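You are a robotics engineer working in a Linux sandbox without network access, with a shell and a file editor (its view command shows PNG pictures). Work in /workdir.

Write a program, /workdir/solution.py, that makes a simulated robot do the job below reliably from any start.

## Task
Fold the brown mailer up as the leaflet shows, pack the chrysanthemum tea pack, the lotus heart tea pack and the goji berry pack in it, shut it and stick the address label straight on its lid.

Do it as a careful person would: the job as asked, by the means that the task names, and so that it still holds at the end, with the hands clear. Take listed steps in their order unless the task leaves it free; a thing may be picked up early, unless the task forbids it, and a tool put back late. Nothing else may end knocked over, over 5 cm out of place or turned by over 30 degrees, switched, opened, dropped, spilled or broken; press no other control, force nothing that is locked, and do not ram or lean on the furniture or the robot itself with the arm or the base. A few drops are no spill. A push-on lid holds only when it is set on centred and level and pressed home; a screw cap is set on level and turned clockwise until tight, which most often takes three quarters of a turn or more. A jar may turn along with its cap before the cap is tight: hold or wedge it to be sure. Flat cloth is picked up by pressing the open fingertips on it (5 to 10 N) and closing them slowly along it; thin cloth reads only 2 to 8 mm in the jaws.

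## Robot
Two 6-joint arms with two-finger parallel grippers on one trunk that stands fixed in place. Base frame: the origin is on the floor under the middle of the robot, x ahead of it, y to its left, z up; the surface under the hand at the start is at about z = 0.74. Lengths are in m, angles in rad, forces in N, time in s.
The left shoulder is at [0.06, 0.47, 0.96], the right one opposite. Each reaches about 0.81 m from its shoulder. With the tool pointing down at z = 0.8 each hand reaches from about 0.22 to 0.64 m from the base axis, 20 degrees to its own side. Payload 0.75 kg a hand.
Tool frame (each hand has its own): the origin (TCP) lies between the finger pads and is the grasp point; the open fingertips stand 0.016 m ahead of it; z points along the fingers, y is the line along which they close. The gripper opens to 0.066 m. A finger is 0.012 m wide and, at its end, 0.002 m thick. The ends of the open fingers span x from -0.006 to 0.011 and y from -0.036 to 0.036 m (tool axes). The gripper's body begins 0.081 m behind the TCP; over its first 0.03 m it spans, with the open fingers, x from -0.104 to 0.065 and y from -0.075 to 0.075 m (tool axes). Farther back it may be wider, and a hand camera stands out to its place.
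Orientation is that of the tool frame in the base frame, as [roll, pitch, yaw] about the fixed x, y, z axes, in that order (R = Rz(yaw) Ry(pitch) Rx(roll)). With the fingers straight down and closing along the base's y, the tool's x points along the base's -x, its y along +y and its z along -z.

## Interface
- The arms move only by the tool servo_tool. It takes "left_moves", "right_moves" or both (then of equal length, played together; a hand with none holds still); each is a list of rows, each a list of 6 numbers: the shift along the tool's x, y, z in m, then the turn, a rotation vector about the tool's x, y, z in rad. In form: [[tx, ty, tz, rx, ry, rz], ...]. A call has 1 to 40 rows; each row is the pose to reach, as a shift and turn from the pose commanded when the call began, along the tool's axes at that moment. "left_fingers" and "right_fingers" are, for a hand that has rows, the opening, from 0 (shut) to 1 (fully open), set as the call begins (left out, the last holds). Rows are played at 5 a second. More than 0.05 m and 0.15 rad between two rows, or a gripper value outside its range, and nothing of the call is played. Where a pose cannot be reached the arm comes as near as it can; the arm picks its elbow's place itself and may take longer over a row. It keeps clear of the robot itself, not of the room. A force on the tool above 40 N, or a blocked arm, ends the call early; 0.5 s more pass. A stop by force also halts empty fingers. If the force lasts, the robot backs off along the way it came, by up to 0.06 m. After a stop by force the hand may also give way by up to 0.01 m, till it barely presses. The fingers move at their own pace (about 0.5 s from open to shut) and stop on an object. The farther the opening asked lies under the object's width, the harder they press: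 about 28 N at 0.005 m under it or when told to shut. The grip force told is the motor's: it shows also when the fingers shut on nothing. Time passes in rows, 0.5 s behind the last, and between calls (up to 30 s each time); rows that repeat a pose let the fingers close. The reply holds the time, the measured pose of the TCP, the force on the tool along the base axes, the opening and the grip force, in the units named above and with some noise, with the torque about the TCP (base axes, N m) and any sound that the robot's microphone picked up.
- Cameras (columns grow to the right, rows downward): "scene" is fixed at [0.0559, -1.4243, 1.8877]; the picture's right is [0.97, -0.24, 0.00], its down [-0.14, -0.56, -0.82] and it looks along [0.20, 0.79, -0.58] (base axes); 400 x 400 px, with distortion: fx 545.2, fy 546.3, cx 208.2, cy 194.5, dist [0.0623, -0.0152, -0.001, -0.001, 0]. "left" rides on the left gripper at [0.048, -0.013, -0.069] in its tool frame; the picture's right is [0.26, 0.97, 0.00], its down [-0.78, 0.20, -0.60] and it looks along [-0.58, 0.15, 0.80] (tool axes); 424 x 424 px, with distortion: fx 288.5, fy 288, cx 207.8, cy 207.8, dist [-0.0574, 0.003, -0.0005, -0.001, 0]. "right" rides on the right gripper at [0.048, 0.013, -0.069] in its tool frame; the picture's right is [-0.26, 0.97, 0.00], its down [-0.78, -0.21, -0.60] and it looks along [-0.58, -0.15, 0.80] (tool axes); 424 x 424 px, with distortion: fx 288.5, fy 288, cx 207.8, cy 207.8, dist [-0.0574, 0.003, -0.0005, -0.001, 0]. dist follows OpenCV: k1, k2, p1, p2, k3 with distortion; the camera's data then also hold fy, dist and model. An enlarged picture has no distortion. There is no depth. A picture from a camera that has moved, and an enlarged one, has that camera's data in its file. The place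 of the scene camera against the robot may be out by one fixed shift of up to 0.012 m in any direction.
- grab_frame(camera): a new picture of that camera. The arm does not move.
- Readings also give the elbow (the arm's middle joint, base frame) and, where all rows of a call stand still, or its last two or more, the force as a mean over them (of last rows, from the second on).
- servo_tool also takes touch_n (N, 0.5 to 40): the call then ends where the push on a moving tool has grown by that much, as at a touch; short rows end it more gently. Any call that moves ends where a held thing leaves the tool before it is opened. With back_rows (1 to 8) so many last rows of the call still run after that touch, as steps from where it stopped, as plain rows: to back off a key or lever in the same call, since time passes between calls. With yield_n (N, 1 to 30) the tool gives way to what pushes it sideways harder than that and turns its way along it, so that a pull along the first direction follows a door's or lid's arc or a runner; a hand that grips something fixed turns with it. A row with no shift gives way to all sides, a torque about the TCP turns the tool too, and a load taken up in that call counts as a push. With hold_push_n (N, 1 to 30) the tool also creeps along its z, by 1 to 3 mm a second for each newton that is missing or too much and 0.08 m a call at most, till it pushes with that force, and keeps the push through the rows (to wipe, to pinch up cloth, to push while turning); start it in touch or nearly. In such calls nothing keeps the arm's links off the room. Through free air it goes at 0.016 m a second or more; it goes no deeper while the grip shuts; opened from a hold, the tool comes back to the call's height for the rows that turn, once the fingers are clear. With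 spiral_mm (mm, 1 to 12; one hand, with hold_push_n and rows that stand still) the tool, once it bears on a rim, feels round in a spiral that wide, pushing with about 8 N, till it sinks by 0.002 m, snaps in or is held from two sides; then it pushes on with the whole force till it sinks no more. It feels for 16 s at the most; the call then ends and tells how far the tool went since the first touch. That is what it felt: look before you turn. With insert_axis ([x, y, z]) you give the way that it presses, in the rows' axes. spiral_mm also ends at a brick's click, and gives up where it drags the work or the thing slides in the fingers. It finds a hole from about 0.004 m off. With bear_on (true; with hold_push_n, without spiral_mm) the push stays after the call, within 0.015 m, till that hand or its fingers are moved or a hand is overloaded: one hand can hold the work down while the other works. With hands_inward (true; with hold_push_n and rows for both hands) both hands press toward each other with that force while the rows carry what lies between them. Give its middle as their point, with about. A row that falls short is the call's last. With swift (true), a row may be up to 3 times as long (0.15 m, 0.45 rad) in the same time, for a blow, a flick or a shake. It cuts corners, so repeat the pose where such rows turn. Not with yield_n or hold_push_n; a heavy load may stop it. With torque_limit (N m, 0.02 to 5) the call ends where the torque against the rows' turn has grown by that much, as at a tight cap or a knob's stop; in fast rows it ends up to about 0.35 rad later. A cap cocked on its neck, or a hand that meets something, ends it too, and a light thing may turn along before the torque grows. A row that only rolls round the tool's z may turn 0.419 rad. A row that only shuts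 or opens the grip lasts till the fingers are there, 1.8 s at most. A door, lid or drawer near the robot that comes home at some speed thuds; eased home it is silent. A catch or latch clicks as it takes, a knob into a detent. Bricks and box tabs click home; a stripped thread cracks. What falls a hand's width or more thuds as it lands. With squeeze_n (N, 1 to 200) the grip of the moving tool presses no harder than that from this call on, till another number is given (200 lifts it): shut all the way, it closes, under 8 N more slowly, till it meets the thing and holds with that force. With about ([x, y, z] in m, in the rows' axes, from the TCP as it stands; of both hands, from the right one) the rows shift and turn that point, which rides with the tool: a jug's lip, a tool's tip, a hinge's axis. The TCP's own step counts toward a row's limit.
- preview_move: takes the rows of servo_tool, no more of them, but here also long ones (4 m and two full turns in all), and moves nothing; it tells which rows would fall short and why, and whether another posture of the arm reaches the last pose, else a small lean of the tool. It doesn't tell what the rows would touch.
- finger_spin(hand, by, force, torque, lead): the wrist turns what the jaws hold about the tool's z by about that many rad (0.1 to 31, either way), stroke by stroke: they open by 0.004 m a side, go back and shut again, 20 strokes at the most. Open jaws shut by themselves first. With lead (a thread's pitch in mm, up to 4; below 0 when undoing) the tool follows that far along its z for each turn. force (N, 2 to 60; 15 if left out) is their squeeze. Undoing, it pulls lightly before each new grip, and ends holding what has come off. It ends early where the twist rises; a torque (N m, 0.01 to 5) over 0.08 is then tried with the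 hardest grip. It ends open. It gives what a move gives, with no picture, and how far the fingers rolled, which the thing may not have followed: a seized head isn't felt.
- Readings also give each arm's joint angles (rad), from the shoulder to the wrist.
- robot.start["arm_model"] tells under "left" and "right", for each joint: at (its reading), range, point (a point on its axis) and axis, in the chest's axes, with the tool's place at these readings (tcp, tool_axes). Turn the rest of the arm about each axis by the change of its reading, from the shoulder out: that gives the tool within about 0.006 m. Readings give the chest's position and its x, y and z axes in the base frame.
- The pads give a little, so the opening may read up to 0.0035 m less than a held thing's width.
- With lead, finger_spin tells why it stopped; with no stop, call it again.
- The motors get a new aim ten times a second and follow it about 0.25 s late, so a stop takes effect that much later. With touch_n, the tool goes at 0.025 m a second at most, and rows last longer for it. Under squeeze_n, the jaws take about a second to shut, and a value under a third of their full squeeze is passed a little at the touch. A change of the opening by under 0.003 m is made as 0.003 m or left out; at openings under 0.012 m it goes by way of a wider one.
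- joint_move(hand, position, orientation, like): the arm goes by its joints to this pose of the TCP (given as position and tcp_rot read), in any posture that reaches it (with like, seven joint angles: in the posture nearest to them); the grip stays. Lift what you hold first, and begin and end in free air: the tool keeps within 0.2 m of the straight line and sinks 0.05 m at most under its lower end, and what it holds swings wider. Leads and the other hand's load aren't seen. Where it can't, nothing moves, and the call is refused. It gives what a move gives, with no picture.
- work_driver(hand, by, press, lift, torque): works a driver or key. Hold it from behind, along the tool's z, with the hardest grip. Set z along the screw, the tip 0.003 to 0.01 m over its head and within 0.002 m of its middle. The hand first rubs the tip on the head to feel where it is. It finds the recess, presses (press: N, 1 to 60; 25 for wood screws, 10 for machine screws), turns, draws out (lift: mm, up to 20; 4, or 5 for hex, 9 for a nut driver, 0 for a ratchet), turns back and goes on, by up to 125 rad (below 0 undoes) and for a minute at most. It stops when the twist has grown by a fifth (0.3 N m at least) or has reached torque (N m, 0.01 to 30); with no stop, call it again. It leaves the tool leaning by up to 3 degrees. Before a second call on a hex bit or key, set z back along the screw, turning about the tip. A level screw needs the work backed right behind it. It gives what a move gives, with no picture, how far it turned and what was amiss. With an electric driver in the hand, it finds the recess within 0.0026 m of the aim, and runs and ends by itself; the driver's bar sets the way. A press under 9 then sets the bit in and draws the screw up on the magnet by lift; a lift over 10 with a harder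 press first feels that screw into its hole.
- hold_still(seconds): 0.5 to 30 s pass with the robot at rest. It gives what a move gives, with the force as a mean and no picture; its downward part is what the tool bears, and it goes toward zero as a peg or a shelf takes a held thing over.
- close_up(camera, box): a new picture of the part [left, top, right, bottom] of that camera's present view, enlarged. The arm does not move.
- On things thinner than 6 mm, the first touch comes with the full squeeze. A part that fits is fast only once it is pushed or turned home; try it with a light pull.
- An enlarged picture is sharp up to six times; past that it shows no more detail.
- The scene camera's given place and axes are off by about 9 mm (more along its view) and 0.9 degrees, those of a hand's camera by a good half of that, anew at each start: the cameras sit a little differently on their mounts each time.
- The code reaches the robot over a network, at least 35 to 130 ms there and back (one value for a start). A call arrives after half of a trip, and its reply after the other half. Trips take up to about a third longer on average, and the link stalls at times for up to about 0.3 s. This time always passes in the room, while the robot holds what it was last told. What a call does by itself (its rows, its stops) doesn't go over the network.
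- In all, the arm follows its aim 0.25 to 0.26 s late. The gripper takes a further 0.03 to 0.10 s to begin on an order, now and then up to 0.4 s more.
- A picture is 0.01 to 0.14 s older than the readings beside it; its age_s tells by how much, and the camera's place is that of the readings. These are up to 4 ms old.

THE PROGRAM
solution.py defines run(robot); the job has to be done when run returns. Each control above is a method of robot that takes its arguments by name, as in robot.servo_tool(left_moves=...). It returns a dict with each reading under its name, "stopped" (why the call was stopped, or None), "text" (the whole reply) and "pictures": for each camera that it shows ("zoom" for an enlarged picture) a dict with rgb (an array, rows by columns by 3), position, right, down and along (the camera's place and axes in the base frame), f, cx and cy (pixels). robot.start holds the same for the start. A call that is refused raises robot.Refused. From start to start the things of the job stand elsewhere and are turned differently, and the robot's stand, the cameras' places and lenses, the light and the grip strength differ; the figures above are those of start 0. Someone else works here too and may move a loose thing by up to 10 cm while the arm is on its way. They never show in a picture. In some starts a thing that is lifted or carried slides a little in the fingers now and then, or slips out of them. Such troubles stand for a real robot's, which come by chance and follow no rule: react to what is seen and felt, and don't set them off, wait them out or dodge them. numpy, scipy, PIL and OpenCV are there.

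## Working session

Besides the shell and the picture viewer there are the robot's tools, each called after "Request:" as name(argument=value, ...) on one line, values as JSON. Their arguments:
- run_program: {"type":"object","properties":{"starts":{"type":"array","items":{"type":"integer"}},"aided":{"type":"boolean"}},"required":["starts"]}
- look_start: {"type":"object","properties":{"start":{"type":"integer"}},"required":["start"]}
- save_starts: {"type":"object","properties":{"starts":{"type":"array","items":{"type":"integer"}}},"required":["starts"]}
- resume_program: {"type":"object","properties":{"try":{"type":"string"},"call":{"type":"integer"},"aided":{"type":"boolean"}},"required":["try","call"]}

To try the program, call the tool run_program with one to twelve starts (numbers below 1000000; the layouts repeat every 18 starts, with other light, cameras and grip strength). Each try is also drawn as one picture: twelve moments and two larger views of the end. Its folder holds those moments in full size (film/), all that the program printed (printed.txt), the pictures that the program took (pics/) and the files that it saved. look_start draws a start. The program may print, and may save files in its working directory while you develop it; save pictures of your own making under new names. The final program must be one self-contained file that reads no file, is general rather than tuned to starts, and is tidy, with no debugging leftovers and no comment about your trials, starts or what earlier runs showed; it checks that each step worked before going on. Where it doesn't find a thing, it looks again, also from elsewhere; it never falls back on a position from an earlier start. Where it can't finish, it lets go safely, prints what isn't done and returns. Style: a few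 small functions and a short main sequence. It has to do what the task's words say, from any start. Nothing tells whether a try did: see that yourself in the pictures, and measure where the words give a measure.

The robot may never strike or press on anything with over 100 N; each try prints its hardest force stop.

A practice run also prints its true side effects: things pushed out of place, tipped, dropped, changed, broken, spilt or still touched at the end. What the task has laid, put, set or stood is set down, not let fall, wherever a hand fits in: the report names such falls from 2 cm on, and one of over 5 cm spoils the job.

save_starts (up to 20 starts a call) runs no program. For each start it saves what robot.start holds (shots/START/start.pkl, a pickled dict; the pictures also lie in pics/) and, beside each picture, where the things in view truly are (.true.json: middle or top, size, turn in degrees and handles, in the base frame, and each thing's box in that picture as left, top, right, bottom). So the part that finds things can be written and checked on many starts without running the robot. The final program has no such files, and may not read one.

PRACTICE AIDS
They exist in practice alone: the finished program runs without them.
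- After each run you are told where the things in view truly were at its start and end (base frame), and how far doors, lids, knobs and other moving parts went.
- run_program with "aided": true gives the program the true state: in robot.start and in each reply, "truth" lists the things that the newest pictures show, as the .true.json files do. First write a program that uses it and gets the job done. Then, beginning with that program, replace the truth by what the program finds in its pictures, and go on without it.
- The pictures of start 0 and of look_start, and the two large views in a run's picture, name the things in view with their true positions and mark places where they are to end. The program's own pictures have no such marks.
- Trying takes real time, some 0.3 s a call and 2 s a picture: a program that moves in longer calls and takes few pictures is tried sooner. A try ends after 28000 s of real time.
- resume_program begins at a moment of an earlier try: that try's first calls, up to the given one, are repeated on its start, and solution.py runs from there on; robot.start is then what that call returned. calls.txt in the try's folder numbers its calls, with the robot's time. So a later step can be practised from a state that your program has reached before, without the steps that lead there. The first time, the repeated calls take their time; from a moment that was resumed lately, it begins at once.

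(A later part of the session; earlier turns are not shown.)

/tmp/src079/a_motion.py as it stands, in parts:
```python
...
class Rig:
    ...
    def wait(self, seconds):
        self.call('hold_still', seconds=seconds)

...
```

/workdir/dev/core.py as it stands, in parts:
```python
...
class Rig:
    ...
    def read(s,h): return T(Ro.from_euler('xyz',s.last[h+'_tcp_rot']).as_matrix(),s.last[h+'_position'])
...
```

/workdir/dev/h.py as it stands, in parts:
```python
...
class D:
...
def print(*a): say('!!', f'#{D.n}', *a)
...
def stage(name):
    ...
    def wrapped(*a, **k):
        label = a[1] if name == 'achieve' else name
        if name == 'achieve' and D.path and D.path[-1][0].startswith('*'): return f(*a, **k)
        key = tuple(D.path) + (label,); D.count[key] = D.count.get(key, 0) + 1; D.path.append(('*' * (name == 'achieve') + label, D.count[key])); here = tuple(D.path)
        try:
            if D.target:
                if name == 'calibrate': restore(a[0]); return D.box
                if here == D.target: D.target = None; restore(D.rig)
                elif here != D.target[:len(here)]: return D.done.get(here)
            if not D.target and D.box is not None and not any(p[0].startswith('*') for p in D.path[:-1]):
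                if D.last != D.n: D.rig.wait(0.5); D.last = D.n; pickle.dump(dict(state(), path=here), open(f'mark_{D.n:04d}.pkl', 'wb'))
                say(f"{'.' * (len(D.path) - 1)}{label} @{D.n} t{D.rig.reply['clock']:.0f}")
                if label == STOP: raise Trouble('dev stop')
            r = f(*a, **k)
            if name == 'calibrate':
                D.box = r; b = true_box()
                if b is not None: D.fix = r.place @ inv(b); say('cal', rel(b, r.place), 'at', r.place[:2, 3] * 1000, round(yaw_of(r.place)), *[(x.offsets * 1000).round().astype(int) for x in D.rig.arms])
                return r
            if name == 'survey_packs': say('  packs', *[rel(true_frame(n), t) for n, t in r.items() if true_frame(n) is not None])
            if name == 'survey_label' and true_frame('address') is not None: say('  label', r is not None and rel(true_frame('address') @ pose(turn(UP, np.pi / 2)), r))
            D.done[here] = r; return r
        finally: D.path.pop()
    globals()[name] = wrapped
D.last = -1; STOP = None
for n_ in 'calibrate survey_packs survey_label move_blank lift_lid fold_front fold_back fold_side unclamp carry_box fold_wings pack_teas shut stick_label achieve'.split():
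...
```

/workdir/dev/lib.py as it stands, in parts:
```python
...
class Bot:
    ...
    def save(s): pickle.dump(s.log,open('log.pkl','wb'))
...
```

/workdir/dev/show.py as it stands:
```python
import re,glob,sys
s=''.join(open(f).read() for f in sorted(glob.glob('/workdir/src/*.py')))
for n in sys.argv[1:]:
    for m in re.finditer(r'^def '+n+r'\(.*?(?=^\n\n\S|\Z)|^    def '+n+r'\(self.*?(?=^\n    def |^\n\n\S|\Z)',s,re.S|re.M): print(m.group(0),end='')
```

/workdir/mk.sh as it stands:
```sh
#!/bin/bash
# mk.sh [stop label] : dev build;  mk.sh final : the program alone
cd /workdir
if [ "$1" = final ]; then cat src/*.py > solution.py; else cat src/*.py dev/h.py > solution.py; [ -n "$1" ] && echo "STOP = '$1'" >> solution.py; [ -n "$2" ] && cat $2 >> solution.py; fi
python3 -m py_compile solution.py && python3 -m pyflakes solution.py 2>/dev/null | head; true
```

View /tmp/v.png

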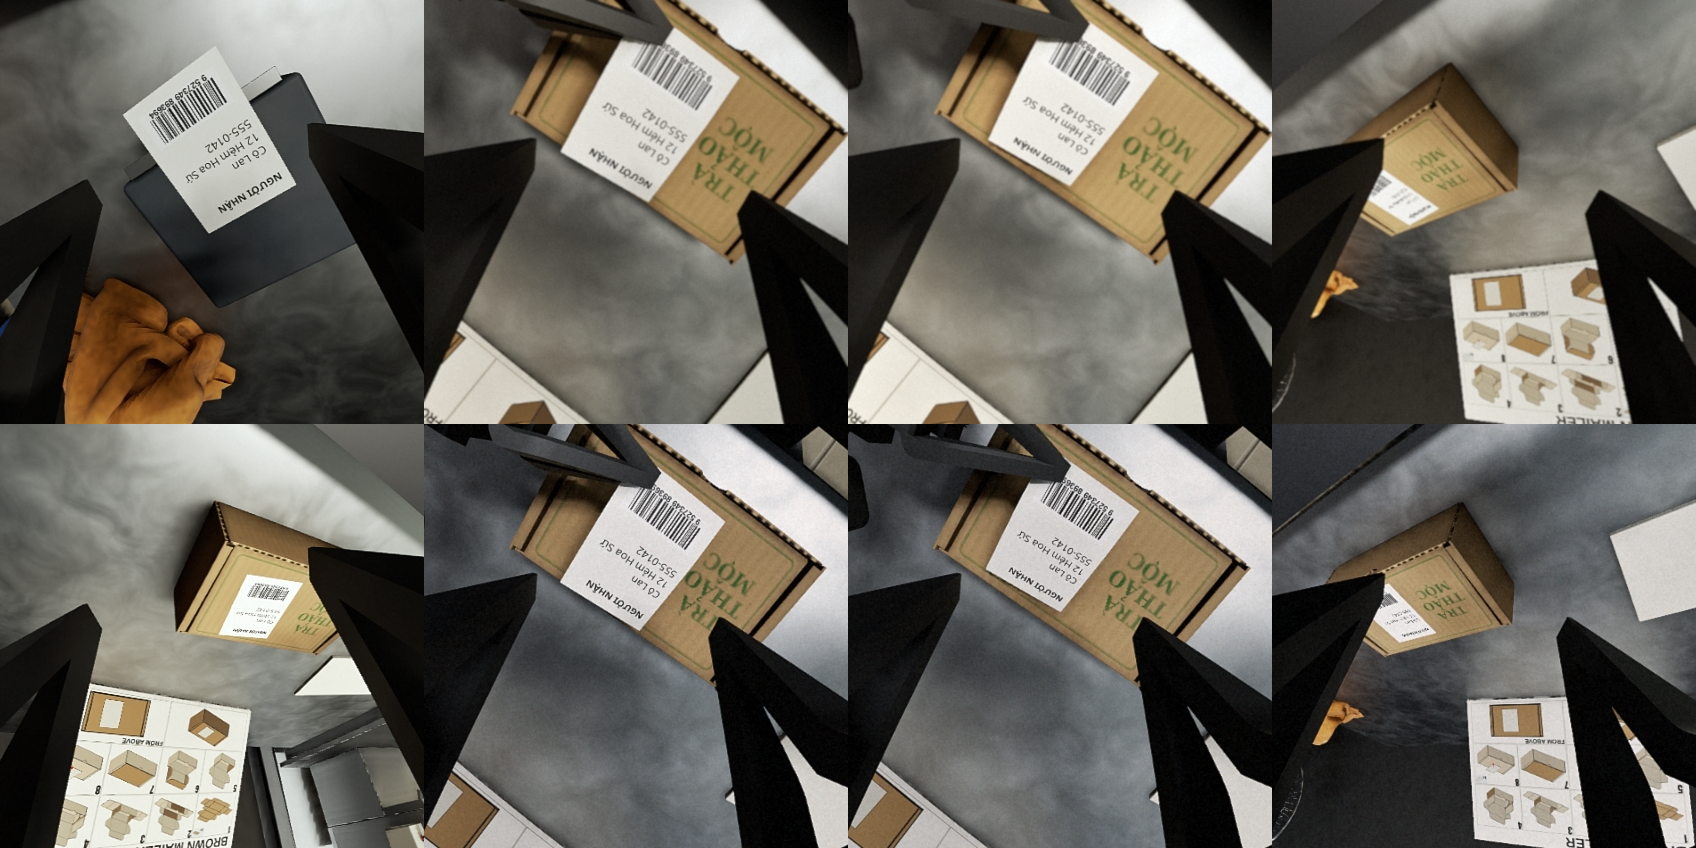

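```bash
cd /workdir; tail -58 runs/080_start302/calls.txt | cut -c1-260; cat runs/080_start302/pics/706_left.json | head -c 900; echo; python3 dev/show.py shut achieve
```

```text
627 1049.4 s grab_frame
628 1050.8 s servo_tool
629 1051.8 s hold_still
630 1051.9 s grab_frame
631 1053.8 s servo_tool
632 1054.9 s hold_still
633 1055.0 s grab_frame
634 1057.3 s servo_tool
635 1058.7 s servo_tool
636 1060.5 s servo_tool
637 1061.3 s servo_tool
638 1063.1 s servo_tool
639 1065.9 s servo_tool
640 1068.5 s servo_tool
641 1072.5 s servo_tool
642 1073.3 s servo_tool
643 1074.1 s servo_tool
644 1074.9 s servo_tool
645 1076.0 s hold_still
646 1076.1 s grab_frame
647 1077.4 s servo_tool
648 1078.2 s servo_tool
649 1079.0 s servo_tool
650 1080.1 s hold_still
651 1080.2 s grab_frame
652 1082.9 s servo_tool
653 1084.5 s servo_tool
654 1085.7 s servo_tool
655 1086.8 s servo_tool
656 1087.8 s servo_tool
657 1089.2 s servo_tool
658 1093.8 s servo_tool
659 1095.2 s servo_tool
660 1096.2 s servo_tool
661 1097.0 s servo_tool
662 1098.2 s servo_tool
663 1099.3 s servo_tool
664 1100.1 s servo_tool
665 1101.3 s servo_tool
666 1102.3 s servo_tool
667 1103.1 s servo_tool
668 1104.3 s servo_tool
669 1105.3 s servo_tool
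670 1106.1 s servo_tool
671 1107.3 s servo_tool
672 1108.3 s servo_tool
673 1109.0 s servo_tool
674 1110.2 s servo_tool
675 1111.2 s servo_tool
676 1112.2 s servo_tool
677 1113.6 s servo_tool
678 1114.5 s servo_tool
679 1115.3 s servo_tool
680 1116.5 s servo_tool
681 1117.9 s servo_tool
682 1122.4 s servo_tool
683 1122.4 s grab_frame
684 1122.5 s grab_frame
{"position": [0.3214, -0.0006, 1.0216], "right": [-0.6266, 0.7658, -0.1451], "down": [0.7184, 0.6396, 0.2735], "along": [0.3022, 0.0672, -0.9509], "f": 288.5, "cx": 207.8, "cy": 207.8, "fy": 288.0, "dist": [-0.0574, 0.003, -0.0005, -0.001, 0], "model": "radial", "age_s": 0.085}
def shut(box):
    arm, holder = box.rig.arms

    def hold():
        hold_down(box, holder, [8, 94.5, 71], 0, 0.88, -90, 23)

    def fold(attempt):
        hold()
        fold_tuck(box, arm, 100 + 8 * attempt)

    def close(_):
        hold()
        push_lid(box, arm)
        tuck_in(box, arm)
        holder.go(holder.goal(), *[holder.goal() @ pose(origin=-back * UP) for back in (0.01, 0.02, 0.06)])
        arm.rise(0.06)

    def closed():
        """The frame printed on a shut lid can pass for the edge of a lid that stands ajar."""
        limits = {'lid': (range(22, 98, 5), 87, 100), 'tuck': ((55, 70, 88), 0, 120)}
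        return creases_within(box, limits) or box.looks_like({'lid': 91, 'tuck': 87})

    box.look()
    achieve(box, 'fold the tuck flap', fold, lambda: creases_within(box, {'tuck': (range(0, 90, 5), 45, 90)}, arm))
    achieve(box, 'shut the lid', close, closed)
def achieve(box, what, action, check, tries=3):
    """Does the action, which is told how often it was done before, until the check passes."""
    for attempt in range(tries):
        try:
            action(attempt)
        except Trouble as trouble:
            print(f'{what}: {trouble}')
            back_off(box.rig)
        if check():
            return
    raise Trouble(f'could not {what}')
```

```bash
cd /workdir; grep -h "label c" runs/07[4-9]_start*/log.txt | awk '{printf "%s %s %s%s%s -> %s %s %s;", $3,"", $5,$6,$7,$9,$10,$11; if (NR%3==0) print ""}' | head -60; tail -42 runs/079_start218/trace.txt | cut -c1-170
```

```text
c1.02  [-4113] -> [-3 11 5]z109;c0.89  [-001] -> [2 -1 3]z99;c0.46  [11-2] -> [1 0 -1]z66;
c0.85  [004] -> [-0 0 4]z109;c0.92  [10-0] -> [0 1 1]z98;c0.41  [-220] -> [-4 2 1]z66;
c0.80  [14-1] -> [1 3 -1]z109;c0.77  [-00-0] -> [-0 -1 3]z99;c0.38  [-3-12] -> [-3 -1 1]z66;
c0.96  [-013] -> [-1 1 3]z109;c0.93  [00-0] -> [-1 -0 1]z99;c0.37  [-5-1-2] -> [-4 -1 -1]z66;
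c1.09  [-383] -> [-3 8 4]z107;c0.91  [-101] -> [-0 1 4]z97;c0.45  [-31-0] -> [-2 3 -0]z66;
c0.97  [-041] -> [-0 4 2]z114;c0.84  [-1-01] -> [-1 0 3]z101;c0.38  [-70-1] -> [-5 2 -1]z66;
c0.72  [09-2] -> [-0 8 -1]z109;c0.76  [-000] -> [-1 -1 3]z99;c0.38  [0-42] -> [-1 -3 -0]z66;
c0.74  [17-3] -> [2 7 -1]z108;c0.77  [-1-0-0] -> [1 -1 4]z97;c0.36  [0-41] -> [1 -4 -1]z66;
c0.91  [312] -> [3 1 2]z109;c0.80  [0-0-0] -> [-1 0 0]z102;c0.43  [-31-1] -> [-3 0 -2]z66;
c0.96  [05-0] -> [-1 6 1]z107;c0.90  [-010] -> [-1 1 3]z96;c0.47  [-440] -> [-5 3 0]z66;
c1.02  [-232] -> [-0 3 2]z108;c0.99  [-00-0] -> [1 0 2]z99;c0.51  [2-2-1] -> [1 -2 -0]z66;
c0.69  [36-3] -> [3 6 -3]z109;c0.73  [-1-00] -> [-1 1 2]z98;c0.41  [000] -> [-1 1 -0]z66;
c0.72  [14-2] -> [0 5 -1]z109;c0.75  [0-01] -> [-1 -0 3]z100;c0.35  [-43-2] -> [-3 3 -1]z66;
c0.90  [-150] -> [2 5 1]z106;c0.87  [10-0] -> [3 0 3]z95;c0.47  [11-0] -> [1 1 -0]z66;
c0.89  [-112] -> [-0 1 3]z110;c0.88  [100] -> [1 -1 1]z99;c0.37  [-2-12] -> [-1 -2 2]z66;
c0.77  [310] -> [3 1 1]z109;c0.78  [-001] -> [0 0 1]z100;c0.52  [-64-0] -> [-3 2 -0]z66;
c0.84  [032] -> [2 2 3]z110;c0.89  [-10-0] -> [0 -1 1]z99;c0.41  [-11-0] -> [0 -1 0]z66;
c0.93  [-24-0] -> [-0 3 0]z107;c0.85  [-00-0] -> [2 -1 3]z96;c0.34  [-220] -> [-2 1 0]z66;
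c1.03  [-171] -> [-1 7 2]z111;c0.94  [-000] -> [-0 0 2]z99;c0.44  [-52-0] -> [-4 2 -0]z66;
c0.90  [051] -> [1 4 1]z110;c0.85  [000] -> [0 -0 -0]z100;c0.44  [-1-2-0] -> [-2 -1 -1]z66;
c0.60  [2-00] -> [2 2 0]z105;c0.73  [-01-0] -> [1 3 4]z95;c0.39  [-22-0] -> [-2 2 -0]z66;
c0.73  [-360] -> [-1 7 1]z109;c0.72  [1-0-0] -> [3 1 3]z97;c0.34  [-220] -> [-2 2 0]z66;
c0.19  [-27-26-19] -> [-29 -389 -13]z75;c0.18  [-28-26-21] -> [-29 -389 -13]z75;c0.22  [-812-30] -> [-29 -389 -13]z75;
c0.84  [26-3] -> [0 6 -2]z112;c0.84  [-200] -> [-3 -0 3]z101;c0.40  [-6-38] -> [-4 -1 5]z66;
c1.02  [150] -> [0 5 -0]z110;c0.95  [000] -> [-0 1 1]z99;c0.44  [-420] -> [-2 2 -0]z66;
c0.87  [-152] -> [1 5 2]z106;c0.83  [00-0] -> [3 -1 3]z94;c0.45  [100] -> [0 -0 0]z66;
c0.76  [-162-0] -> [1 3 0]z109;c0.72  [1800] -> [18 2 3]z94;c0.40  [-220] -> [-3 2 -0]z66;
c0.87  [-15-1] -> [2 4 -1]z109;c0.87  [-00-0] -> [3 -1 3]z97;c0.43  [032] -> [0 -0 0]z66;
c0.83  [12-0] -> [2 3 0]z108;c0.85  [-1-00] -> [0 1 2]z97;c0.50  [13-1] -> [0 2 -1]z66;
c0.94  [-146] -> [-1 5 7]z108;c0.91  [11-0] -> [0 1 1]z98;c0.34  [-4-20] -> [-3 -1 1]z66;
c0.95  [16-3] -> [1 8 -2]z110;c0.89  [0-00] -> [1 2 3]z101;c0.48  [-310] -> [-3 1 0]z66;
c0.26  [-1416-26] -> [22 -316 -15]z75;c0.25  [-1315-27] -> [22 -316 -15]z75;c0.24  [-1414-28] -> [22 -316 -15]z75;
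c0.83  [35-4] -> [3 5 -2]z110;c0.86  [-1-0-0] -> [0 -0 3]z99;c0.34  [-13-2] -> [-1 2 -0]z66;
c0.96  [-240] -> [-0 4 -1]z106;c0.91  [10-0] -> [2 0 1]z95;c0.48  [-31-2] -> [-2 0 -2]z66;
c0.75  [23-1] -> [1 3 -1]z120;c0.82  [000] -> [-2 -0 -1]z110;c0.40  [-111-0] -> [-7 3 -2]z66;
c0.86  [23-2] -> [1 3 -1]z112;c0.81  [-110] -> [-2 1 2]z101;c0.40  [-73-3] -> [-6 4 -1]z66;
c0.96  [-180] -> [-1 8 -1]z109;c0.96  [0-00] -> [-0 1 1]z97;c0.53  [-0-00] -> [-1 0 -2]z66;
c0.89  [040] -> [1 4 1]z108;c0.88  [-00-0] -> [1 1 2]z99;c0.46  [-20-0] -> [-1 1 -0]z66;
c0.84  [122] -> [2 2 1]z111;c0.92  [000] -> [0 0 0]z101;c0.50  [-420] -> [-1 1 -1]z66;
c0.79  [25-1] -> [1 5 -0]z109;c0.81  [00-0] -> [-1 0 3]z98;c0.33  [-402] -> [-3 -0 0]z66;
c0.87  [-362] -> [-0 5 2]z108;c0.84  [00-0] -> [2 -2 2]z97;c0.33  [020] -> [-0 -0 -1]z66;
c0.94  [-19-0] -> [-1 8 0]z110;c0.88  [-00-0] -> [-1 0 2]z101;c0.41  [-52-0] -> [-4 2 -0]z66;
c0.98  [07-1] -> [0 8 -1]z109;c0.90  [-0-00] -> [1 1 2]z97;c0.51  [02-0] -> [-1 2 -1]z66;
c0.78  [34-2] -> [2 5 -1]z108;c0.75  [-100] -> [-1 0 3]z98;c0.44  [-2-11] -> [-2 -1 0]z66;
c0.91  [-281] -> [-1 9 2]z107;c0.84  [-0-0-0] -> [1 2 2]z96;c0.46  [-320] -> [-3 2 1]z66;
c0.94  [112] -> [1 1 2]z108;c0.95  [1-10] -> [-0 0 1]z99;c0.48  [-2-1-0] -> [-3 0 0]z66;
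c0.81  [-160] -> [-1 6 0]z110;c0.82  [00-0] -> [-0 -1 3]z99;c0.38  [-22-2] -> [-1 0 -1]z66;
c1.01  [-260] -> [1 6 0]z107;c0.96  [00-0] -> [4 0 3]z97;c0.53  [120] -> [2 1 -0]z66;
599 trim<take_label r[ -24 -395 78] F[ 1 -3 -6] w42 box[-1 -1 1] lab[11 -375 -18]z75t0
600 grip<take_label r[ -26 -394 78] F[ 0 -1 -1] w0 box[-1 -1 1] lab[14 -369 -18]z81t6
601 take_label<stick r[ -8 -399 155] F[-1 0 -4] w0 box[-1 -1 1] lab[30 -377 -18]z147t30
602 lay_label<stick l[ 18 2 180] F[-5 7 -2] w66 box[-1 -1 1] lab[30 -377 -18]z148t30
603 lay_label<stick r[-32 -28 132] F[-3 -2 4] w0 box[-1 -1 1] lab[6 6 -1]z126t13
604 lay_label<stick r[-32 -27 115] F[-2 -2 2] w0 box[-1 -1 1] lab[5 7 -1]z107t16
605 trim<lay_label r[-30 -28 113] F[-2 -1 2] w0 box[-1 -1 1] lab[7 7 -1]z107t13
608 lay_label<stick r[-27 -34 112] F[-3 0 3] w0 box[-1 -1 1] lab[8 1 2]z97t24
611 lay_label<stick l[ 29 9 139] F[ 4 -6 -1] w0 box[-1 -1 1] lab[9 1 2]z97t24
612 lay_label<stick r[-29 -34 95] F[-1 -2 3] w0 box[-1 -1 1] lab[7 2 1]z84t20
613 touch_down<dab l[ 29 -19 78] F[-4 5 2] w0 box[-1 -1 1] lab[8 2 1]z84t20
614 touch_down<dab l[ 27 -21 68] F[ 0 -2 6] w0 box[-1 -1 1] lab[7 1 -1]z83t47
615 lay_label<stick r[-32 -33 85] F[ 0 -2 -4] w0 box[-1 -0 1] lab[4 1 -2]z78t27
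616 grip<lay_label r[-32 -32 86] F[ 2 1 -5] w8 box[-1 -1 1] lab[4 2 -1]z79t14
617 lay_label<stick r[ -43 -105 102] F[ 2 2 -5] w8 box[-1 -1 1] lab[2 2 -1]z68t4
618 rise<lay_label r[ -42 -107 162] F[ 4 2 -4] w8 box[-1 -1 1] lab[2 2 -1]z68t4
619 rise<lay_label l[ 29 -21 81] F[-1 0 -3] w0 box[-1 -1 1] lab[2 2 -1]z66t2
620 touch_down<dab l[ 35 -19 79] F[-4 5 1] w0 box[-1 -1 1] lab[2 2 -1]z66t2
621 touch_down<dab l[ 36 -20 68] F[-1 2 13] w0 box[-1 -1 1] lab[2 2 -1]z66t2
622 bear<touch_down l[ 36 -20 68] F[-2 4 8] w0 box[-1 -1 1] lab[2 2 -1]z66t2
623 rise<lay_label l[ 38 -20 81] F[ 0 0 -3] w0 box[-1 -1 1] lab[2 2 -1]z66t2
624 touch_down<dab l[ 17 -20 78] F[ 5 -7 -2] w0 box[-1 -1 1] lab[2 2 -1]z66t2
625 touch_down<dab l[ 16 -20 67] F[ 1 2 14] w0 box[-1 -1 1] lab[2 2 -1]z66t2
626 bear<touch_down l[ 16 -20 67] F[-1 1 4] w0 box[-1 -1 1] lab[2 2 -1]z66t2
627 bear<touch_down l[ 16 -20 67] F[ 1 -1 8] w0 box[-1 -1 1] lab[2 2 -1]z66t2
628 rise<lay_label l[ 15 -20 81] F[ 0 0 -4] w0 box[-1 -1 1] lab[2 2 -1]z66t2
629 touch_down<dab l[ 5 -20 78] F[ 4 -6 -3] w0 box[-1 -1 1] lab[2 2 -1]z66t2
630 touch_down<dab l[ 4 -19 67] F[ 2 -1 9] w0 box[-1 -1 1] lab[2 2 -1]z66t2
631 rise<lay_label l[ 4 -21 82] F[-1 1 -3] w0 box[-1 -1 1] lab[2 2 -1]z66t2
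632 touch_down<dab l[ -7 -21 78] F[ 4 -6 -3] w0 box[-1 -1 1] lab[2 2 -1]z66t2
633 touch_down<dab l[ -9 -20 66] F[ 1 -1 10] w0 box[-1 -1 1] lab[2 2 -1]z66t2
634 rise<lay_label l[-10 -20 81] F[-1 1 -4] w0 box[-1 -1 1] lab[2 2 -1]z66t2
635 touch_down<dab l[-18 -19 78] F[ 4 -6 -2] w0 box[-1 -1 1] lab[2 2 -1]z66t2
636 touch_down<dab l[-20 -19 66] F[0 0 9] w0 box[-1 -1 1] lab[2 2 -1]z66t2
637 rise<lay_label l[-20 -20 81] F[ 0 0 -4] w0 box[-1 -1 1] lab[2 2 -1]z66t2
638 touch_down<dab l[-29 -19 78] F[ 4 -6 -2] w0 box[-1 -1 1] lab[2 2 -1]z66t2
639 touch_down<dab l[-31 -19 65] F[ 2 -1 7] w0 box[-1 -1 1] lab[2 2 -1]z66t2
640 rise<lay_label l[-31 -20 80] F[-1 0 -3] w0 box[-1 -0 1] lab[2 1 -1]z66t2
641 touch_down<dab l[-38 -20 77] F[ 4 -4 -2] w0 box[-1 -0 1] lab[2 1 -1]z66t2
642 touch_down<dab l[-40 -18 65] F[1 0 7] w0 box[-1 -0 1] lab[2 1 -1]z66t2
643 rise<lay_label l[-40 -19 126] F[ 0 0 -2] w0 box[-1 -0 1] lab[2 1 -1]z66t2
644 park<stuck l[-103 169 200] F[ 2 -5 0] w66 r[-100 -172 198] F[ 1 0 -2] w66 box[-1 -0 1] lab[2 1 -1]z66t2
```

```bash
cd /workdir; cp solution.py /tmp/final080.py
cat > solution.py <<'E'
def run(robot):
    s = robot.start
    print({k: s[k] for k in s if k.split('_', 1)[-1] in ('position', 'ft_force', 'width')})
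    for t in s.get('truth') or []:
        if t['name'] in ('address label', 'brown mailer', 'brown mailer lid'): print(t['name'], t['centre'], t.get('yaw'), t.get('tilt'))
    r = robot.grab_frame(camera='left'); r = robot.grab_frame(camera='right')
    for t in r.get('truth') or []:
        if t['name'] in ('address label', 'brown mailer', 'brown mailer lid'): print(t['name'], t['centre'], t.get('yaw'), t.get('tilt'))
E
```

```text
(no output)
```

Request:
resume_program(try="080_start302", call=653, aided=true)

```text
start 302: the program ran to its end; ended at 1085 s after 2 calls; force stops 0; side effects: tp label is still touched; picture: runs/081_start302/film.png
truly, at the start (base frame, m): brown mailer middle [0.298, -0.014, 0.741], turned -102.0 degrees; chrysanthemum tea pack middle [0.44, 0.478, 0.756], turned -162.0 degrees; brown mailer inside top [0.302, -0.015, 0.743], turned -102.0 degrees; lotus heart tea pack middle [0.463, 0.393, 0.756], turned -169.0 degrees; goji berry pack middle [0.486, 0.308, 0.756], turned -163.0 degrees; address label middle [0.322, -0.411, 0.815], turned -72.0 degrees; tea board middle [0.463, 0.393, 0.744], turned -165.0 degrees; brown mailer left inner wall middle [0.341, 0.184, 0.742], turned to -0.0 degrees (shut 90.0, open 0.0); brown mailer left wall top middle [0.334, 0.149, 0.742], turned to -0.0 degrees (shut 90.0, open 0.0); brown mailer front wall middle [0.209, 0.006, 0.741], turned to 0.0 degrees (shut 90.0, open 0.0); brown mailer back wall middle [0.388, -0.033, 0.741], turned to -0.0 degrees (shut 90.0, open 0.0); brown mailer left outer wall middle [0.326, 0.114, 0.741], turned to 0.0 degrees (shut 90.0, open 0.0); brown mailer right outer wall middle [0.27, -0.142, 0.741], turned to 0.0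 degrees (shut 90.0, open 0.0); brown mailer left front ear middle [0.236, 0.124, 0.741], turned to -0.0 degrees (shut 90.0, open 0.0); brown mailer right front ear middle [0.184, -0.113, 0.741], turned to -0.0 degrees (shut 90.0, open 0.0); brown mailer right back ear middle [0.36, -0.151, 0.741], turned to 0.0 degrees (shut 90.0, open 0.0)
truly, at the end (base frame, m): address label middle [0.332, -0.021, 0.825], turned -82.0 degrees; brown mailer right wall top middle [0.331, -0.094, 0.806], turned to 91.1 degrees (shut 90.0, open 0.0); brown mailer lid middle [0.321, 0.0, 0.804], turned to 91.1 degrees (shut 90.0, open 0.0); brown mailer right lid wing middle [0.331, -0.085, 0.78], turned to 92.1 degrees (shut 90.0, open 0.0); brown mailer right inner wall middle [0.33, -0.091, 0.774], turned to 88.2 degrees (shut 90.0, open 0.0); brown mailer right outer wall middle [0.331, -0.098, 0.774], turned to 89.6 degrees (shut 90.0, open 0.0); brown mailer tuck flap middle [0.264, -0.006, 0.773], turned to 88.5 degrees (shut 90.0, open 0.0); brown mailer front wall middle [0.261, -0.006, 0.774], turned to 89.2 degrees (shut 90.0, open 0.0); brown mailer back wall middle [0.378, 0.007, 0.774], turned to 91.2 degrees (shut 90.0, open 0.0); brown mailer left wall top middle [0.31, 0.095, 0.806], turned to 91.0 degrees (shut 90.0, open 0.0); brown mailer left inner wall middle [0.31, 0.091, 0.774], turned to 88.4 degrees (shut 90.0, open 0.0); brown mailer left outer wall middle [0.31, 0.098, 0.774], turned to 89.6 degrees (shut 90.0, open 0.0); brown mailer left front ear middle [0.277, 0.091, 0.773], turned to 89.5 degrees (shut 90.0, open 0.0); label feeder middle [0.36, -0.392, 0.777], turned -70.0 degrees; mailer leaflet middle [0.752, 0.02, 0.873], turned -94.0 degrees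; tea board middle [0.463, 0.393, 0.744], turned -165.0 degrees
truly, parts that move: brown mailer left inner wall turns from 90 (shut) to 0 (open) degrees: -0 at the start, -0 to 109.2 on the way, 88.4 at the end; brown mailer left wall top turns from 90 (shut) to 0 (open) degrees: -0 at the start, -0.3 to 98.6 on the way, 91 at the end; brown mailer front wall turns from 90 (shut) to 0 (open) degrees: 0 at the start, 0 to 145 on the way, 89.2 at the end; brown mailer back wall turns from 90 (shut) to 0 (open) degrees: -0 at the start, -0 to 154.3 on the way, 91.2 at the end; brown mailer left outer wall turns from 90 (shut) to 0 (open) degrees: 0 at the start, -0.2 to 90.4 on the way, 89.6 at the end; brown mailer right outer wall turns from 90 (shut) to 0 (open) degrees: 0 at the start, 0 to 90.4 on the way, 89.6 at the end; brown mailer left front ear turns from 90 (shut) to 0 (open) degrees: -0 at the start, -23.7 to 156.4 on the way, 89.5 at the end; brown mailer right front ear turns from 90 (shut) to 0 (open) degrees: -0 at the start, -23.7 to 156.4 on the way, 89.5 at the end
{'left_position': [0.3468, 0.0213, 0.8963], 'left_ft_force': [4.7, -4.7, -1.1], 'left_width': 0.0, 'right_position': [0.2914, -0.0514, 0.832], 'right_ft_force': [-1.5, -2.6, 2.6], 'right_width': 0.0}
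brown mailer [0.32, 0.0, 0.741] -84.0 0
address label [0.331, -0.021, 0.825] -82.0 22
brown mailer lid [0.321, 0.0, 0.804] None None
brown mailer [0.32, 0.0, 0.741] -84.0 0
address label [0.331, -0.021, 0.825] -82.0 21
brown mailer lid [0.321, 0.0, 0.804] None None
```

Request:
resume_program(try="080_start302", call=657, aided=true)

```text
start 302: the program ran to its end; ended at 1089 s after 2 calls; force stops 0; side effects: tp label is still touched; picture: runs/082_start302/film.png
truly, at the start (base frame, m): brown mailer middle [0.298, -0.014, 0.741], turned -102.0 degrees; chrysanthemum tea pack middle [0.44, 0.478, 0.756], turned -162.0 degrees; brown mailer inside top [0.302, -0.015, 0.743], turned -102.0 degrees; lotus heart tea pack middle [0.463, 0.393, 0.756], turned -169.0 degrees; goji berry pack middle [0.486, 0.308, 0.756], turned -163.0 degrees; address label middle [0.322, -0.411, 0.815], turned -72.0 degrees; tea board middle [0.463, 0.393, 0.744], turned -165.0 degrees; brown mailer left inner wall middle [0.341, 0.184, 0.742], turned to -0.0 degrees (shut 90.0, open 0.0); brown mailer left wall top middle [0.334, 0.149, 0.742], turned to -0.0 degrees (shut 90.0, open 0.0); brown mailer front wall middle [0.209, 0.006, 0.741], turned to 0.0 degrees (shut 90.0, open 0.0); brown mailer back wall middle [0.388, -0.033, 0.741], turned to -0.0 degrees (shut 90.0, open 0.0); brown mailer left outer wall middle [0.326, 0.114, 0.741], turned to 0.0 degrees (shut 90.0, open 0.0); brown mailer right outer wall middle [0.27, -0.142, 0.741], turned to 0.0 degrees (shut 90.0, open 0.0); brown mailer left front ear middle [0.236, 0.124, 0.741], turned to -0.0 degrees (shut 90.0, open 0.0); brown mailer right front ear middle [0.184, -0.113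, 0.741], turned to -0.0 degrees (shut 90.0, open 0.0); brown mailer right back ear middle [0.36, -0.151, 0.741], turned to 0.0 degrees (shut 90.0, open 0.0)
truly, at the end (base frame, m): address label middle [0.33, -0.021, 0.821], turned -78.0 degrees; brown mailer lid middle [0.321, 0.0, 0.804], turned to 91.5 degrees (shut 90.0, open 0.0); brown mailer back wall middle [0.379, 0.007, 0.774], turned to 90.8 degrees (shut 90.0, open 0.0); brown mailer right wall top middle [0.331, -0.094, 0.806], turned to 91.1 degrees (shut 90.0, open 0.0); brown mailer right lid wing middle [0.331, -0.085, 0.78], turned to 92.1 degrees (shut 90.0, open 0.0); brown mailer right inner wall middle [0.33, -0.091, 0.774], turned to 88.2 degrees (shut 90.0, open 0.0); brown mailer right outer wall middle [0.331, -0.098, 0.774], turned to 89.6 degrees (shut 90.0, open 0.0); brown mailer tuck flap middle [0.265, -0.006, 0.773], turned to 88.1 degrees (shut 90.0, open 0.0); brown mailer front wall middle [0.261, -0.006, 0.774], turned to 89.4 degrees (shut 90.0, open 0.0); brown mailer left wall top middle [0.31, 0.095, 0.806], turned to 91.0 degrees (shut 90.0, open 0.0); brown mailer left inner wall middle [0.31, 0.091, 0.774], turned to 88.4 degrees (shut 90.0, open 0.0); brown mailer left outer wall middle [0.31, 0.098, 0.774], turned to 89.6 degrees (shut 90.0, open 0.0); brown mailer left front ear middle [0.277, 0.091, 0.773], turned to 89.5 degrees (shut 90.0, open 0.0); label feeder middle [0.36, -0.392, 0.777], turned -70.0 degrees; mailer leaflet middle [0.752, 0.02, 0.873], turned -94.0 degrees; tea board middle [0.463, 0.393, 0.744], turned -165.0 degrees
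truly, parts that move: brown mailer left inner wall turns from 90 (shut) to 0 (open) degrees: -0 at the start, -0 to 88.4 on the way, 88.4 at the end; brown mailer left wall top turns from 90 (shut) to 0 (open) degrees: -0 at the start, -0 to 91 on the way, 91 at the end; brown mailer front wall turns from 90 (shut) to 0 (open) degrees: 0 at the start, 0 to 89.4 on the way, 89.4 at the end; brown mailer back wall turns from 90 (shut) to 0 (open) degrees: -0 at the start, -0 to 91.2 on the way, 90.8 at the end; brown mailer left outer wall turns from 90 (shut) to 0 (open) degrees: 0 at the start, 0 to 89.6 on the way, 89.6 at the end; brown mailer right outer wall turns from 90 (shut) to 0 (open) degrees: 0 at the start, 0 to 89.6 on the way, 89.6 at the end; brown mailer left front ear turns from 90 (shut) to 0 (open) degrees: -0 at the start, -0 to 89.5 on the way, 89.5 at the end; brown mailer right front ear turns from 90 (shut) to 0 (open) degrees: -0 at the start, -0 to -0 on the way, -0 at the end
{'left_position': [0.3528, -0.0101, 0.8249], 'left_ft_force': [-0.9, 2.5, 8.7], 'left_width': 0.0, 'right_position': [0.2899, -0.0503, 0.8276], 'right_ft_force': [2.2, 1.6, -3.2], 'right_width': 0.008}
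address label [0.33, -0.021, 0.821] -78.0 37
brown mailer lid [0.321, 0.0, 0.804] None None
address label [0.33, -0.021, 0.821] -78.0 37
brown mailer lid [0.321, 0.0, 0.804] None None
```

```bash
cd /workdir; ls runs/081_start302/pics runs/082_start302/pics; python3 - <<'E'
from PIL import Image
import glob
f=sorted(glob.glob('runs/081_start302/pics/*t.png'))[-2:]+sorted(glob.glob('runs/082_start302/pics/*t.png'))[-2:]
print(f)
W=Image.new('RGB',(700*2,700*2))
for i,m in enumerate(f): W.paste(Image.open(m).convert('RGB').resize((700,700),Image.LANCZOS),(700*(i%2),700*(i//2)))
W.save('/tmp/v.png')
E
for d in runs/07[5-9]_start*; do grep -A5 "touch_down<dab" $d/trace.txt 2>/dev/null | awk 'NR<=7' | grep -v "^--" | awk -v d=${d##*start} 'BEGIN{printf "%s", d} /lab\[/{match($0,/lab\[[^]]*\]z[0-9]*t[0-9]*/); s=substr($0,RSTART+3,RLENGTH-3); if(NR==2){match($0,/l\[[^]]*\] F\[[^]]*\]/); t=substr($0,RSTART,RLENGTH); gsub(/  +/," ",t); printf " %s", t}; printf " %s%s", substr($2,1,1), s} END{print ""}'; done | grep "\[" | cut -c1-190
```

```text
runs/081_start302/pics:
710_left.json
710_left.png
711_right.json
711_right.png

runs/082_start302/pics:
715_left.json
715_left.png
716_right.json
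716_right.png
['runs/081_start302/pics/710_left.png', 'runs/081_start302/pics/711_right.png', 'runs/082_start302/pics/715_left.png', 'runs/082_start302/pics/716_right.png']
109 t[5 2 2]z85t22 l[ 30 -22 72] F[ 0 -2 4] t[3 2 -1]z85t44 b[3 2 -1]z85t48 l[2 2 -1]z83t43 g[1 2 -1]z83t25 l[-2 2 -1]z68t3 r[-2 2 -1]z68t3
110 t[9 0 1]z84t20 l[ 28 -22 68] F[ 2 -3 8] t[7 0 -1]z83t48 l[5 0 -1]z80t33 g[4 1 -1]z79t18 l[2 1 -1]z68t3 r[2 1 -1]z68t3 r[2 1 -1]z66t2
111 t[6 -0 3]z85t21 l[ 28 -19 69] F[-3 2 7] t[5 -1 2]z83t45 l[4 -1 2]z82t40 g[4 -3 2]z82t25 l[1 -3 2]z71t10 r[1 -3 2]z71t10 r[-0 -3 2]z66t2
117 t[5 1 1]z85t21 l[ 29 -23 70] F[1 0 8] t[4 1 1]z84t44 l[2 1 -0]z81t36 g[2 -0 -1]z79t34 l[-1 0 -1]z69t5 r[-1 0 -1]z69t5 r[-1 0 -1]z66t2
118 t[9 0 3]z85t22 l[ 28 -22 70] F[ 0 -1 6] t[7 -1 2]z84t47 l[7 0 2]z83t45 g[6 -0 -0]z81t42 l[2 -0 -0]z68t4 r[2 -0 -0]z68t4 r[2 -1 -0]z66t2
119 t[5 1 3]z84t20 l[ 29 -21 68] F[-1 -1 5] t[4 -0 1]z83t46 b[4 -0 1]z83t47 l[2 -0 1]z80t34 g[1 -0 1]z79t18 l[-1 0 1]z68t4 r[-1 0 1]z68t4
122 t[4 1 3]z86t23 l[ 32 -21 72] F[1 0 2] t[4 1 1]z86t37 b[3 1 -0]z85t51 l[1 2 -0]z83t43 g[-0 2 -0]z80t40 l[-4 1 -0]z68t3 r[-4 1 -0]z68t3
123 t[6 -2 1]z84t21 l[ 29 -20 69] F[ 1 -1 6] t[5 -3 1]z83t44 b[5 -3 1]z83t45 l[3 -1 1]z81t36 g[3 -2 -1]z79t32 l[1 -2 -1]z70t9 r[1 -2 -1]z70t9
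124 t[5 2 3]z85t21 l[ 29 -22 70] F[ 0 -2 8] t[4 1 0]z84t49 l[2 2 0]z80t33 g[1 1 1]z79t18 l[-0 1 1]z68t4 r[-0 1 1]z68t4 r[-1 1 1]z66t2
125 t[6 -1 2]z84t20 l[ 29 -22 69] F[ 1 -1 7] t[6 -2 0]z84t45 l[4 -2 0]z80t34 g[3 -2 0]z79t18 l[2 -2 0]z68t4 r[2 -2 0]z68t4 r[1 -1 0]z66t2
114 t[5 -0 3]z86t23 l[ 28 -21 70] F[0 0 8] t[5 -1 7]z85t47 l[3 -1 6]z83t43 g[4 -1 6]z84t45 l[0 -6 5]z69t6 r[0 -6 5]z69t6 r[0 -6 5]z66t2
122 t[6 1 2]z86t23 l[ 30 -22 71] F[ 1 -1 4] t[5 1 0]z86t47 b[4 1 0]z85t51 l[3 1 -1]z82t46 g[1 1 0]z81t23 l[-2 1 0]z68t4 r[-2 1 0]z68t4
123 t[8 -2 2]z83t19 l[ 28 -22 68] F[-1 0 8] t[7 -2 -0]z82t45 l[5 -1 -0]z79t29 g[4 -0 -0]z78t16 l[3 -0 -0]z69t6 r[3 -0 -0]z69t6 r[3 -0 -0]z66t2
124 t[5 1 2]z85t22 l[ 28 -22 70] F[ 1 -1 8] t[4 1 -1]z84t49 l[2 1 0]z81t42 g[1 1 0]z81t22 l[-1 1 0]z68t4 r[-1 1 0]z68t4 r[-2 0 0]z66t2
200 t[8 1 3]z85t21 l[ 29 -22 69] F[ 1 -3 5] t[7 0 1]z84t49 b[7 0 1]z84t51 l[5 0 1]z80t35 g[4 1 1]z79t18 l[2 1 1]z68t4 r[2 1 1]z68t4
201 t[7 3 1]z84t20 l[ 29 -21 69] F[ 0 -1 8] t[6 1 -1]z83t47 l[5 2 -2]z80t37 g[4 2 -2]z79t30 l[2 2 -2]z68t4 r[2 2 -2]z68t4 r[1 1 -2]z66t2
202 t[3 -1 2]z84t20 l[ 28 -21 69] F[ 0 -2 6] t[2 -2 2]z83t43 l[0 -3 2]z81t34 g[0 -3 -1]z79t34 l[-3 -3 0]z69t6 r[-3 -3 0]z69t6 r[-3 -3 0]z66t2
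203 t[5 1 2]z84t20 l[ 29 -22 70] F[ 2 -3 8] t[3 -0 0]z84t47 l[2 1 0]z81t41 g[1 1 0]z81t21 l[-2 0 0]z67t3 r[-2 0 0]z67t3 r[-2 1 0]z66t2
207 t[6 3 3]z86t22 l[ 27 -21 70] F[-1 0 8] t[6 1 4]z84t46 l[4 2 0]z82t42 g[4 2 -1]z83t24 l[1 1 -1]z69t6 r[1 1 -1]z69t6 r[0 1 -1]z66t2
209 t[5 1 1]z84t20 l[ 29 -21 68] F[ 0 -1 6] t[4 1 -2]z83t46 l[2 -0 -2]z79t28 g[1 1 -1]z81t14 l[-1 1 -1]z68t4 r[-1 1 -1]z68t4 r[-1 0 -1]z66t2
114 t[5 1 1]z91t33 l[ 30 -23 72] F[1 0 8] t[5 -0 -1]z90t59 l[4 -0 -1]z86t60 g[5 -0 -1]z88t37 l[-3 0 -1]z67t3 r[-3 0 -1]z67t3 r[-3 -1 -1]z66t2
204 t[4 1 3]z86t23 l[ 29 -22 70] F[-1 2 10] t[5 -1 2]z84t49 l[4 -0 -0]z82t48 g[3 -0 -1]z83t27 l[-1 -1 -1]z69t7 r[-1 -1 -1]z70t7 r[-0 -1 -1]z66t2
205 t[7 0 1]z84t20 l[ 29 -23 70] F[-1 1 11] t[6 -1 -1]z83t49 l[3 -1 -1]z79t32 g[3 -1 -1]z79t18 l[0 -1 -1]z68t4 r[0 -1 -1]z68t4 r[0 -1 -1]z66t2
206 t[4 1 2]z85t22 l[ 30 -22 70] F[ 0 -1 8] t[5 -0 -1]z85t49 l[3 1 -1]z80t37 g[2 1 -1]z80t19 l[-0 1 -1]z68t4 r[-0 1 -1]z68t4 r[-0 1 -1]z66t2
208 t[6 1 2]z85t21 l[ 28 -22 69] F[ 1 -2 7] t[5 -0 2]z84t46 l[4 1 1]z82t41 g[4 1 -1]z81t39 l[1 -0 -1]z68t5 r[1 -0 -1]z68t5 r[-0 -1 -1]z66t2
210 t[5 -1 3]z85t22 l[ 29 -22 70] F[ 1 -2 7] t[4 -2 1]z84t48 l[2 -2 -0]z82t41 g[1 -2 -0]z82t37 l[-2 -2 -0]z70t9 r[-2 -2 -0]z70t8 r[-1 -2 -0]z66t2
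211 t[7 -1 2]z84t20 l[ 29 -21 69] F[ 0 3 12] t[7 -2 2]z83t44 l[5 -3 0]z81t39 g[3 -3 0]z80t25 l[2 -3 0]z71t9 r[2 -3 0]z71t10 r[1 -3 0]z66t2
212 t[6 -1 3]z86t23 l[ 29 -23 71] F[-1 0 4] t[5 -1 -0]z86t46 b[4 -1 -0]z85t52 l[2 -0 -0]z82t44 g[1 -0 -0]z81t23 l[-2 -1 -0]z68t2 r[-2 -1 -0]z68t2
213 t[7 0 2]z84t21 l[ 27 -22 68] F[ 0 -2 6] t[6 0 -1]z84t50 l[4 -1 -1]z81t39 g[3 -1 -1]z80t19 l[0 -1 -1]z68t4 r[0 -1 -1]z68t4 r[0 -1 -1]z66t2
214 t[5 -1 3]z85t21 l[ 28 -22 70] F[ 1 -2 9] t[4 -2 -0]z84t48 l[2 -1 -0]z81t38 g[1 -1 -0]z79t19 l[-1 -2 -0]z68t5 r[-1 -2 -0]z68t5 r[-1 -1 -0]z66t2
215 t[6 -0 2]z85t21 l[ 30 -22 72] F[ 1 -2 3] t[5 -0 -0]z85t42 b[4 -0 0]z84t49 l[4 -0 0]z82t43 g[3 -0 -0]z79t41 l[-1 0 -0]z68t3 r[-1 0 -0]z68t3
216 t[5 -1 3]z83t18 l[ 30 -21 71] F[ 1 -1 8] t[5 -1 2]z82t37 l[2 -1 2]z79t23 g[2 -1 -0]z80t18 l[0 -2 -0]z70t9 r[0 -2 -0]z70t8 r[0 -2 -0]z66t2
217 t[6 -1 3]z86t22 l[ 30 -23 71] F[ 0 -1 7] t[6 -2 0]z85t51 l[3 -1 -1]z82t40 g[3 -1 -1]z81t39 l[-1 -1 -1]z68t3 r[-1 -1 -1]z68t3 r[-1 -1 -1]z66t2
218 t[8 2 1]z84t20 l[ 27 -21 68] F[ 0 -2 6] t[7 1 -1]z83t47 l[4 1 -2]z78t27 g[4 2 -1]z79t14 l[2 2 -1]z68t4 r[2 2 -1]z68t4 r[2 2 -1]z66t2
```

View /tmp/v.png

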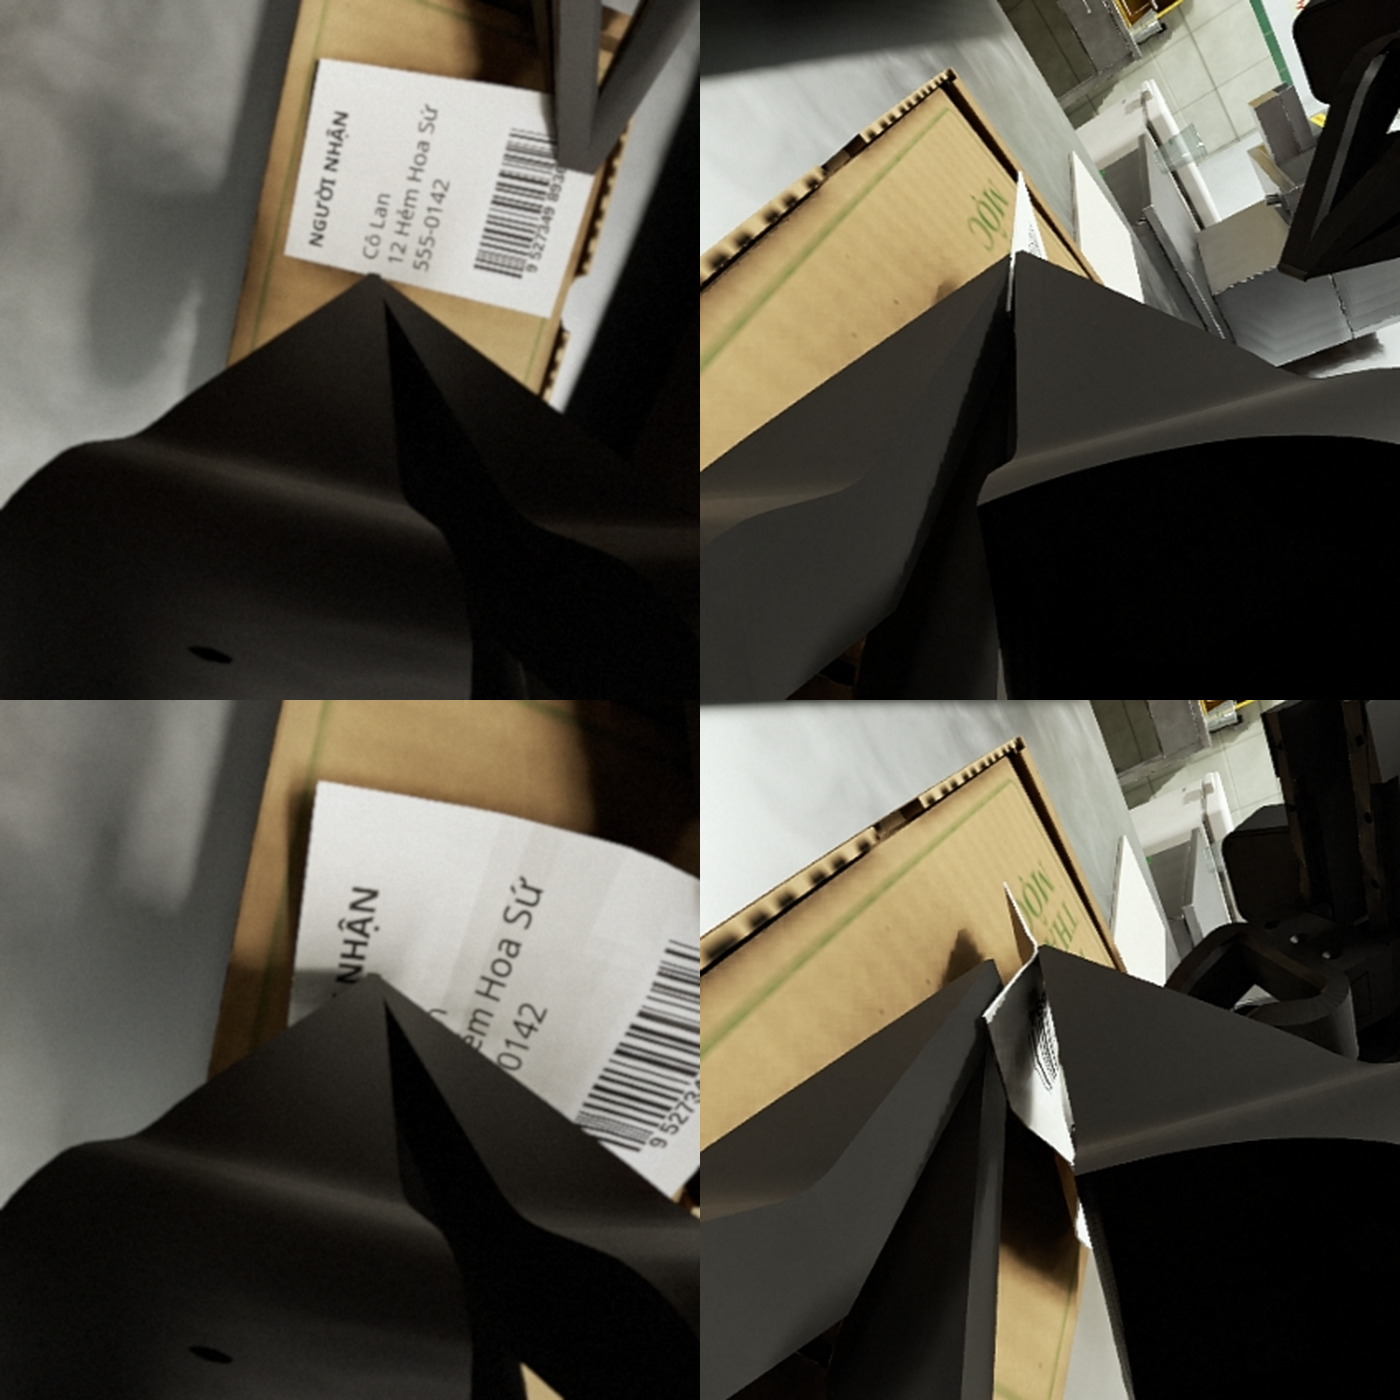

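```bash
cd /workdir; ls runs/076_start114/mark_*.pkl | tail -3; python3 - <<'E'
p='dev/h.py'; s=open(p).read()
s=s.replace("if D.last != D.n: D.rig.wait(0.5)","if D.last != D.n and (MARKS is None or label in MARKS): D.rig.wait(0.5)").replace("D.last = -1; STOP = None","D.last = -1; STOP = None; MARKS = None")
open(p,'w').write(s)
E
./mk.sh; echo "MARKS = ('stick_label',)" >> solution.py
```

```text
runs/076_start114/mark_0585.pkl
runs/076_start114/mark_0618.pkl
runs/076_start114/mark_0639.pkl
```

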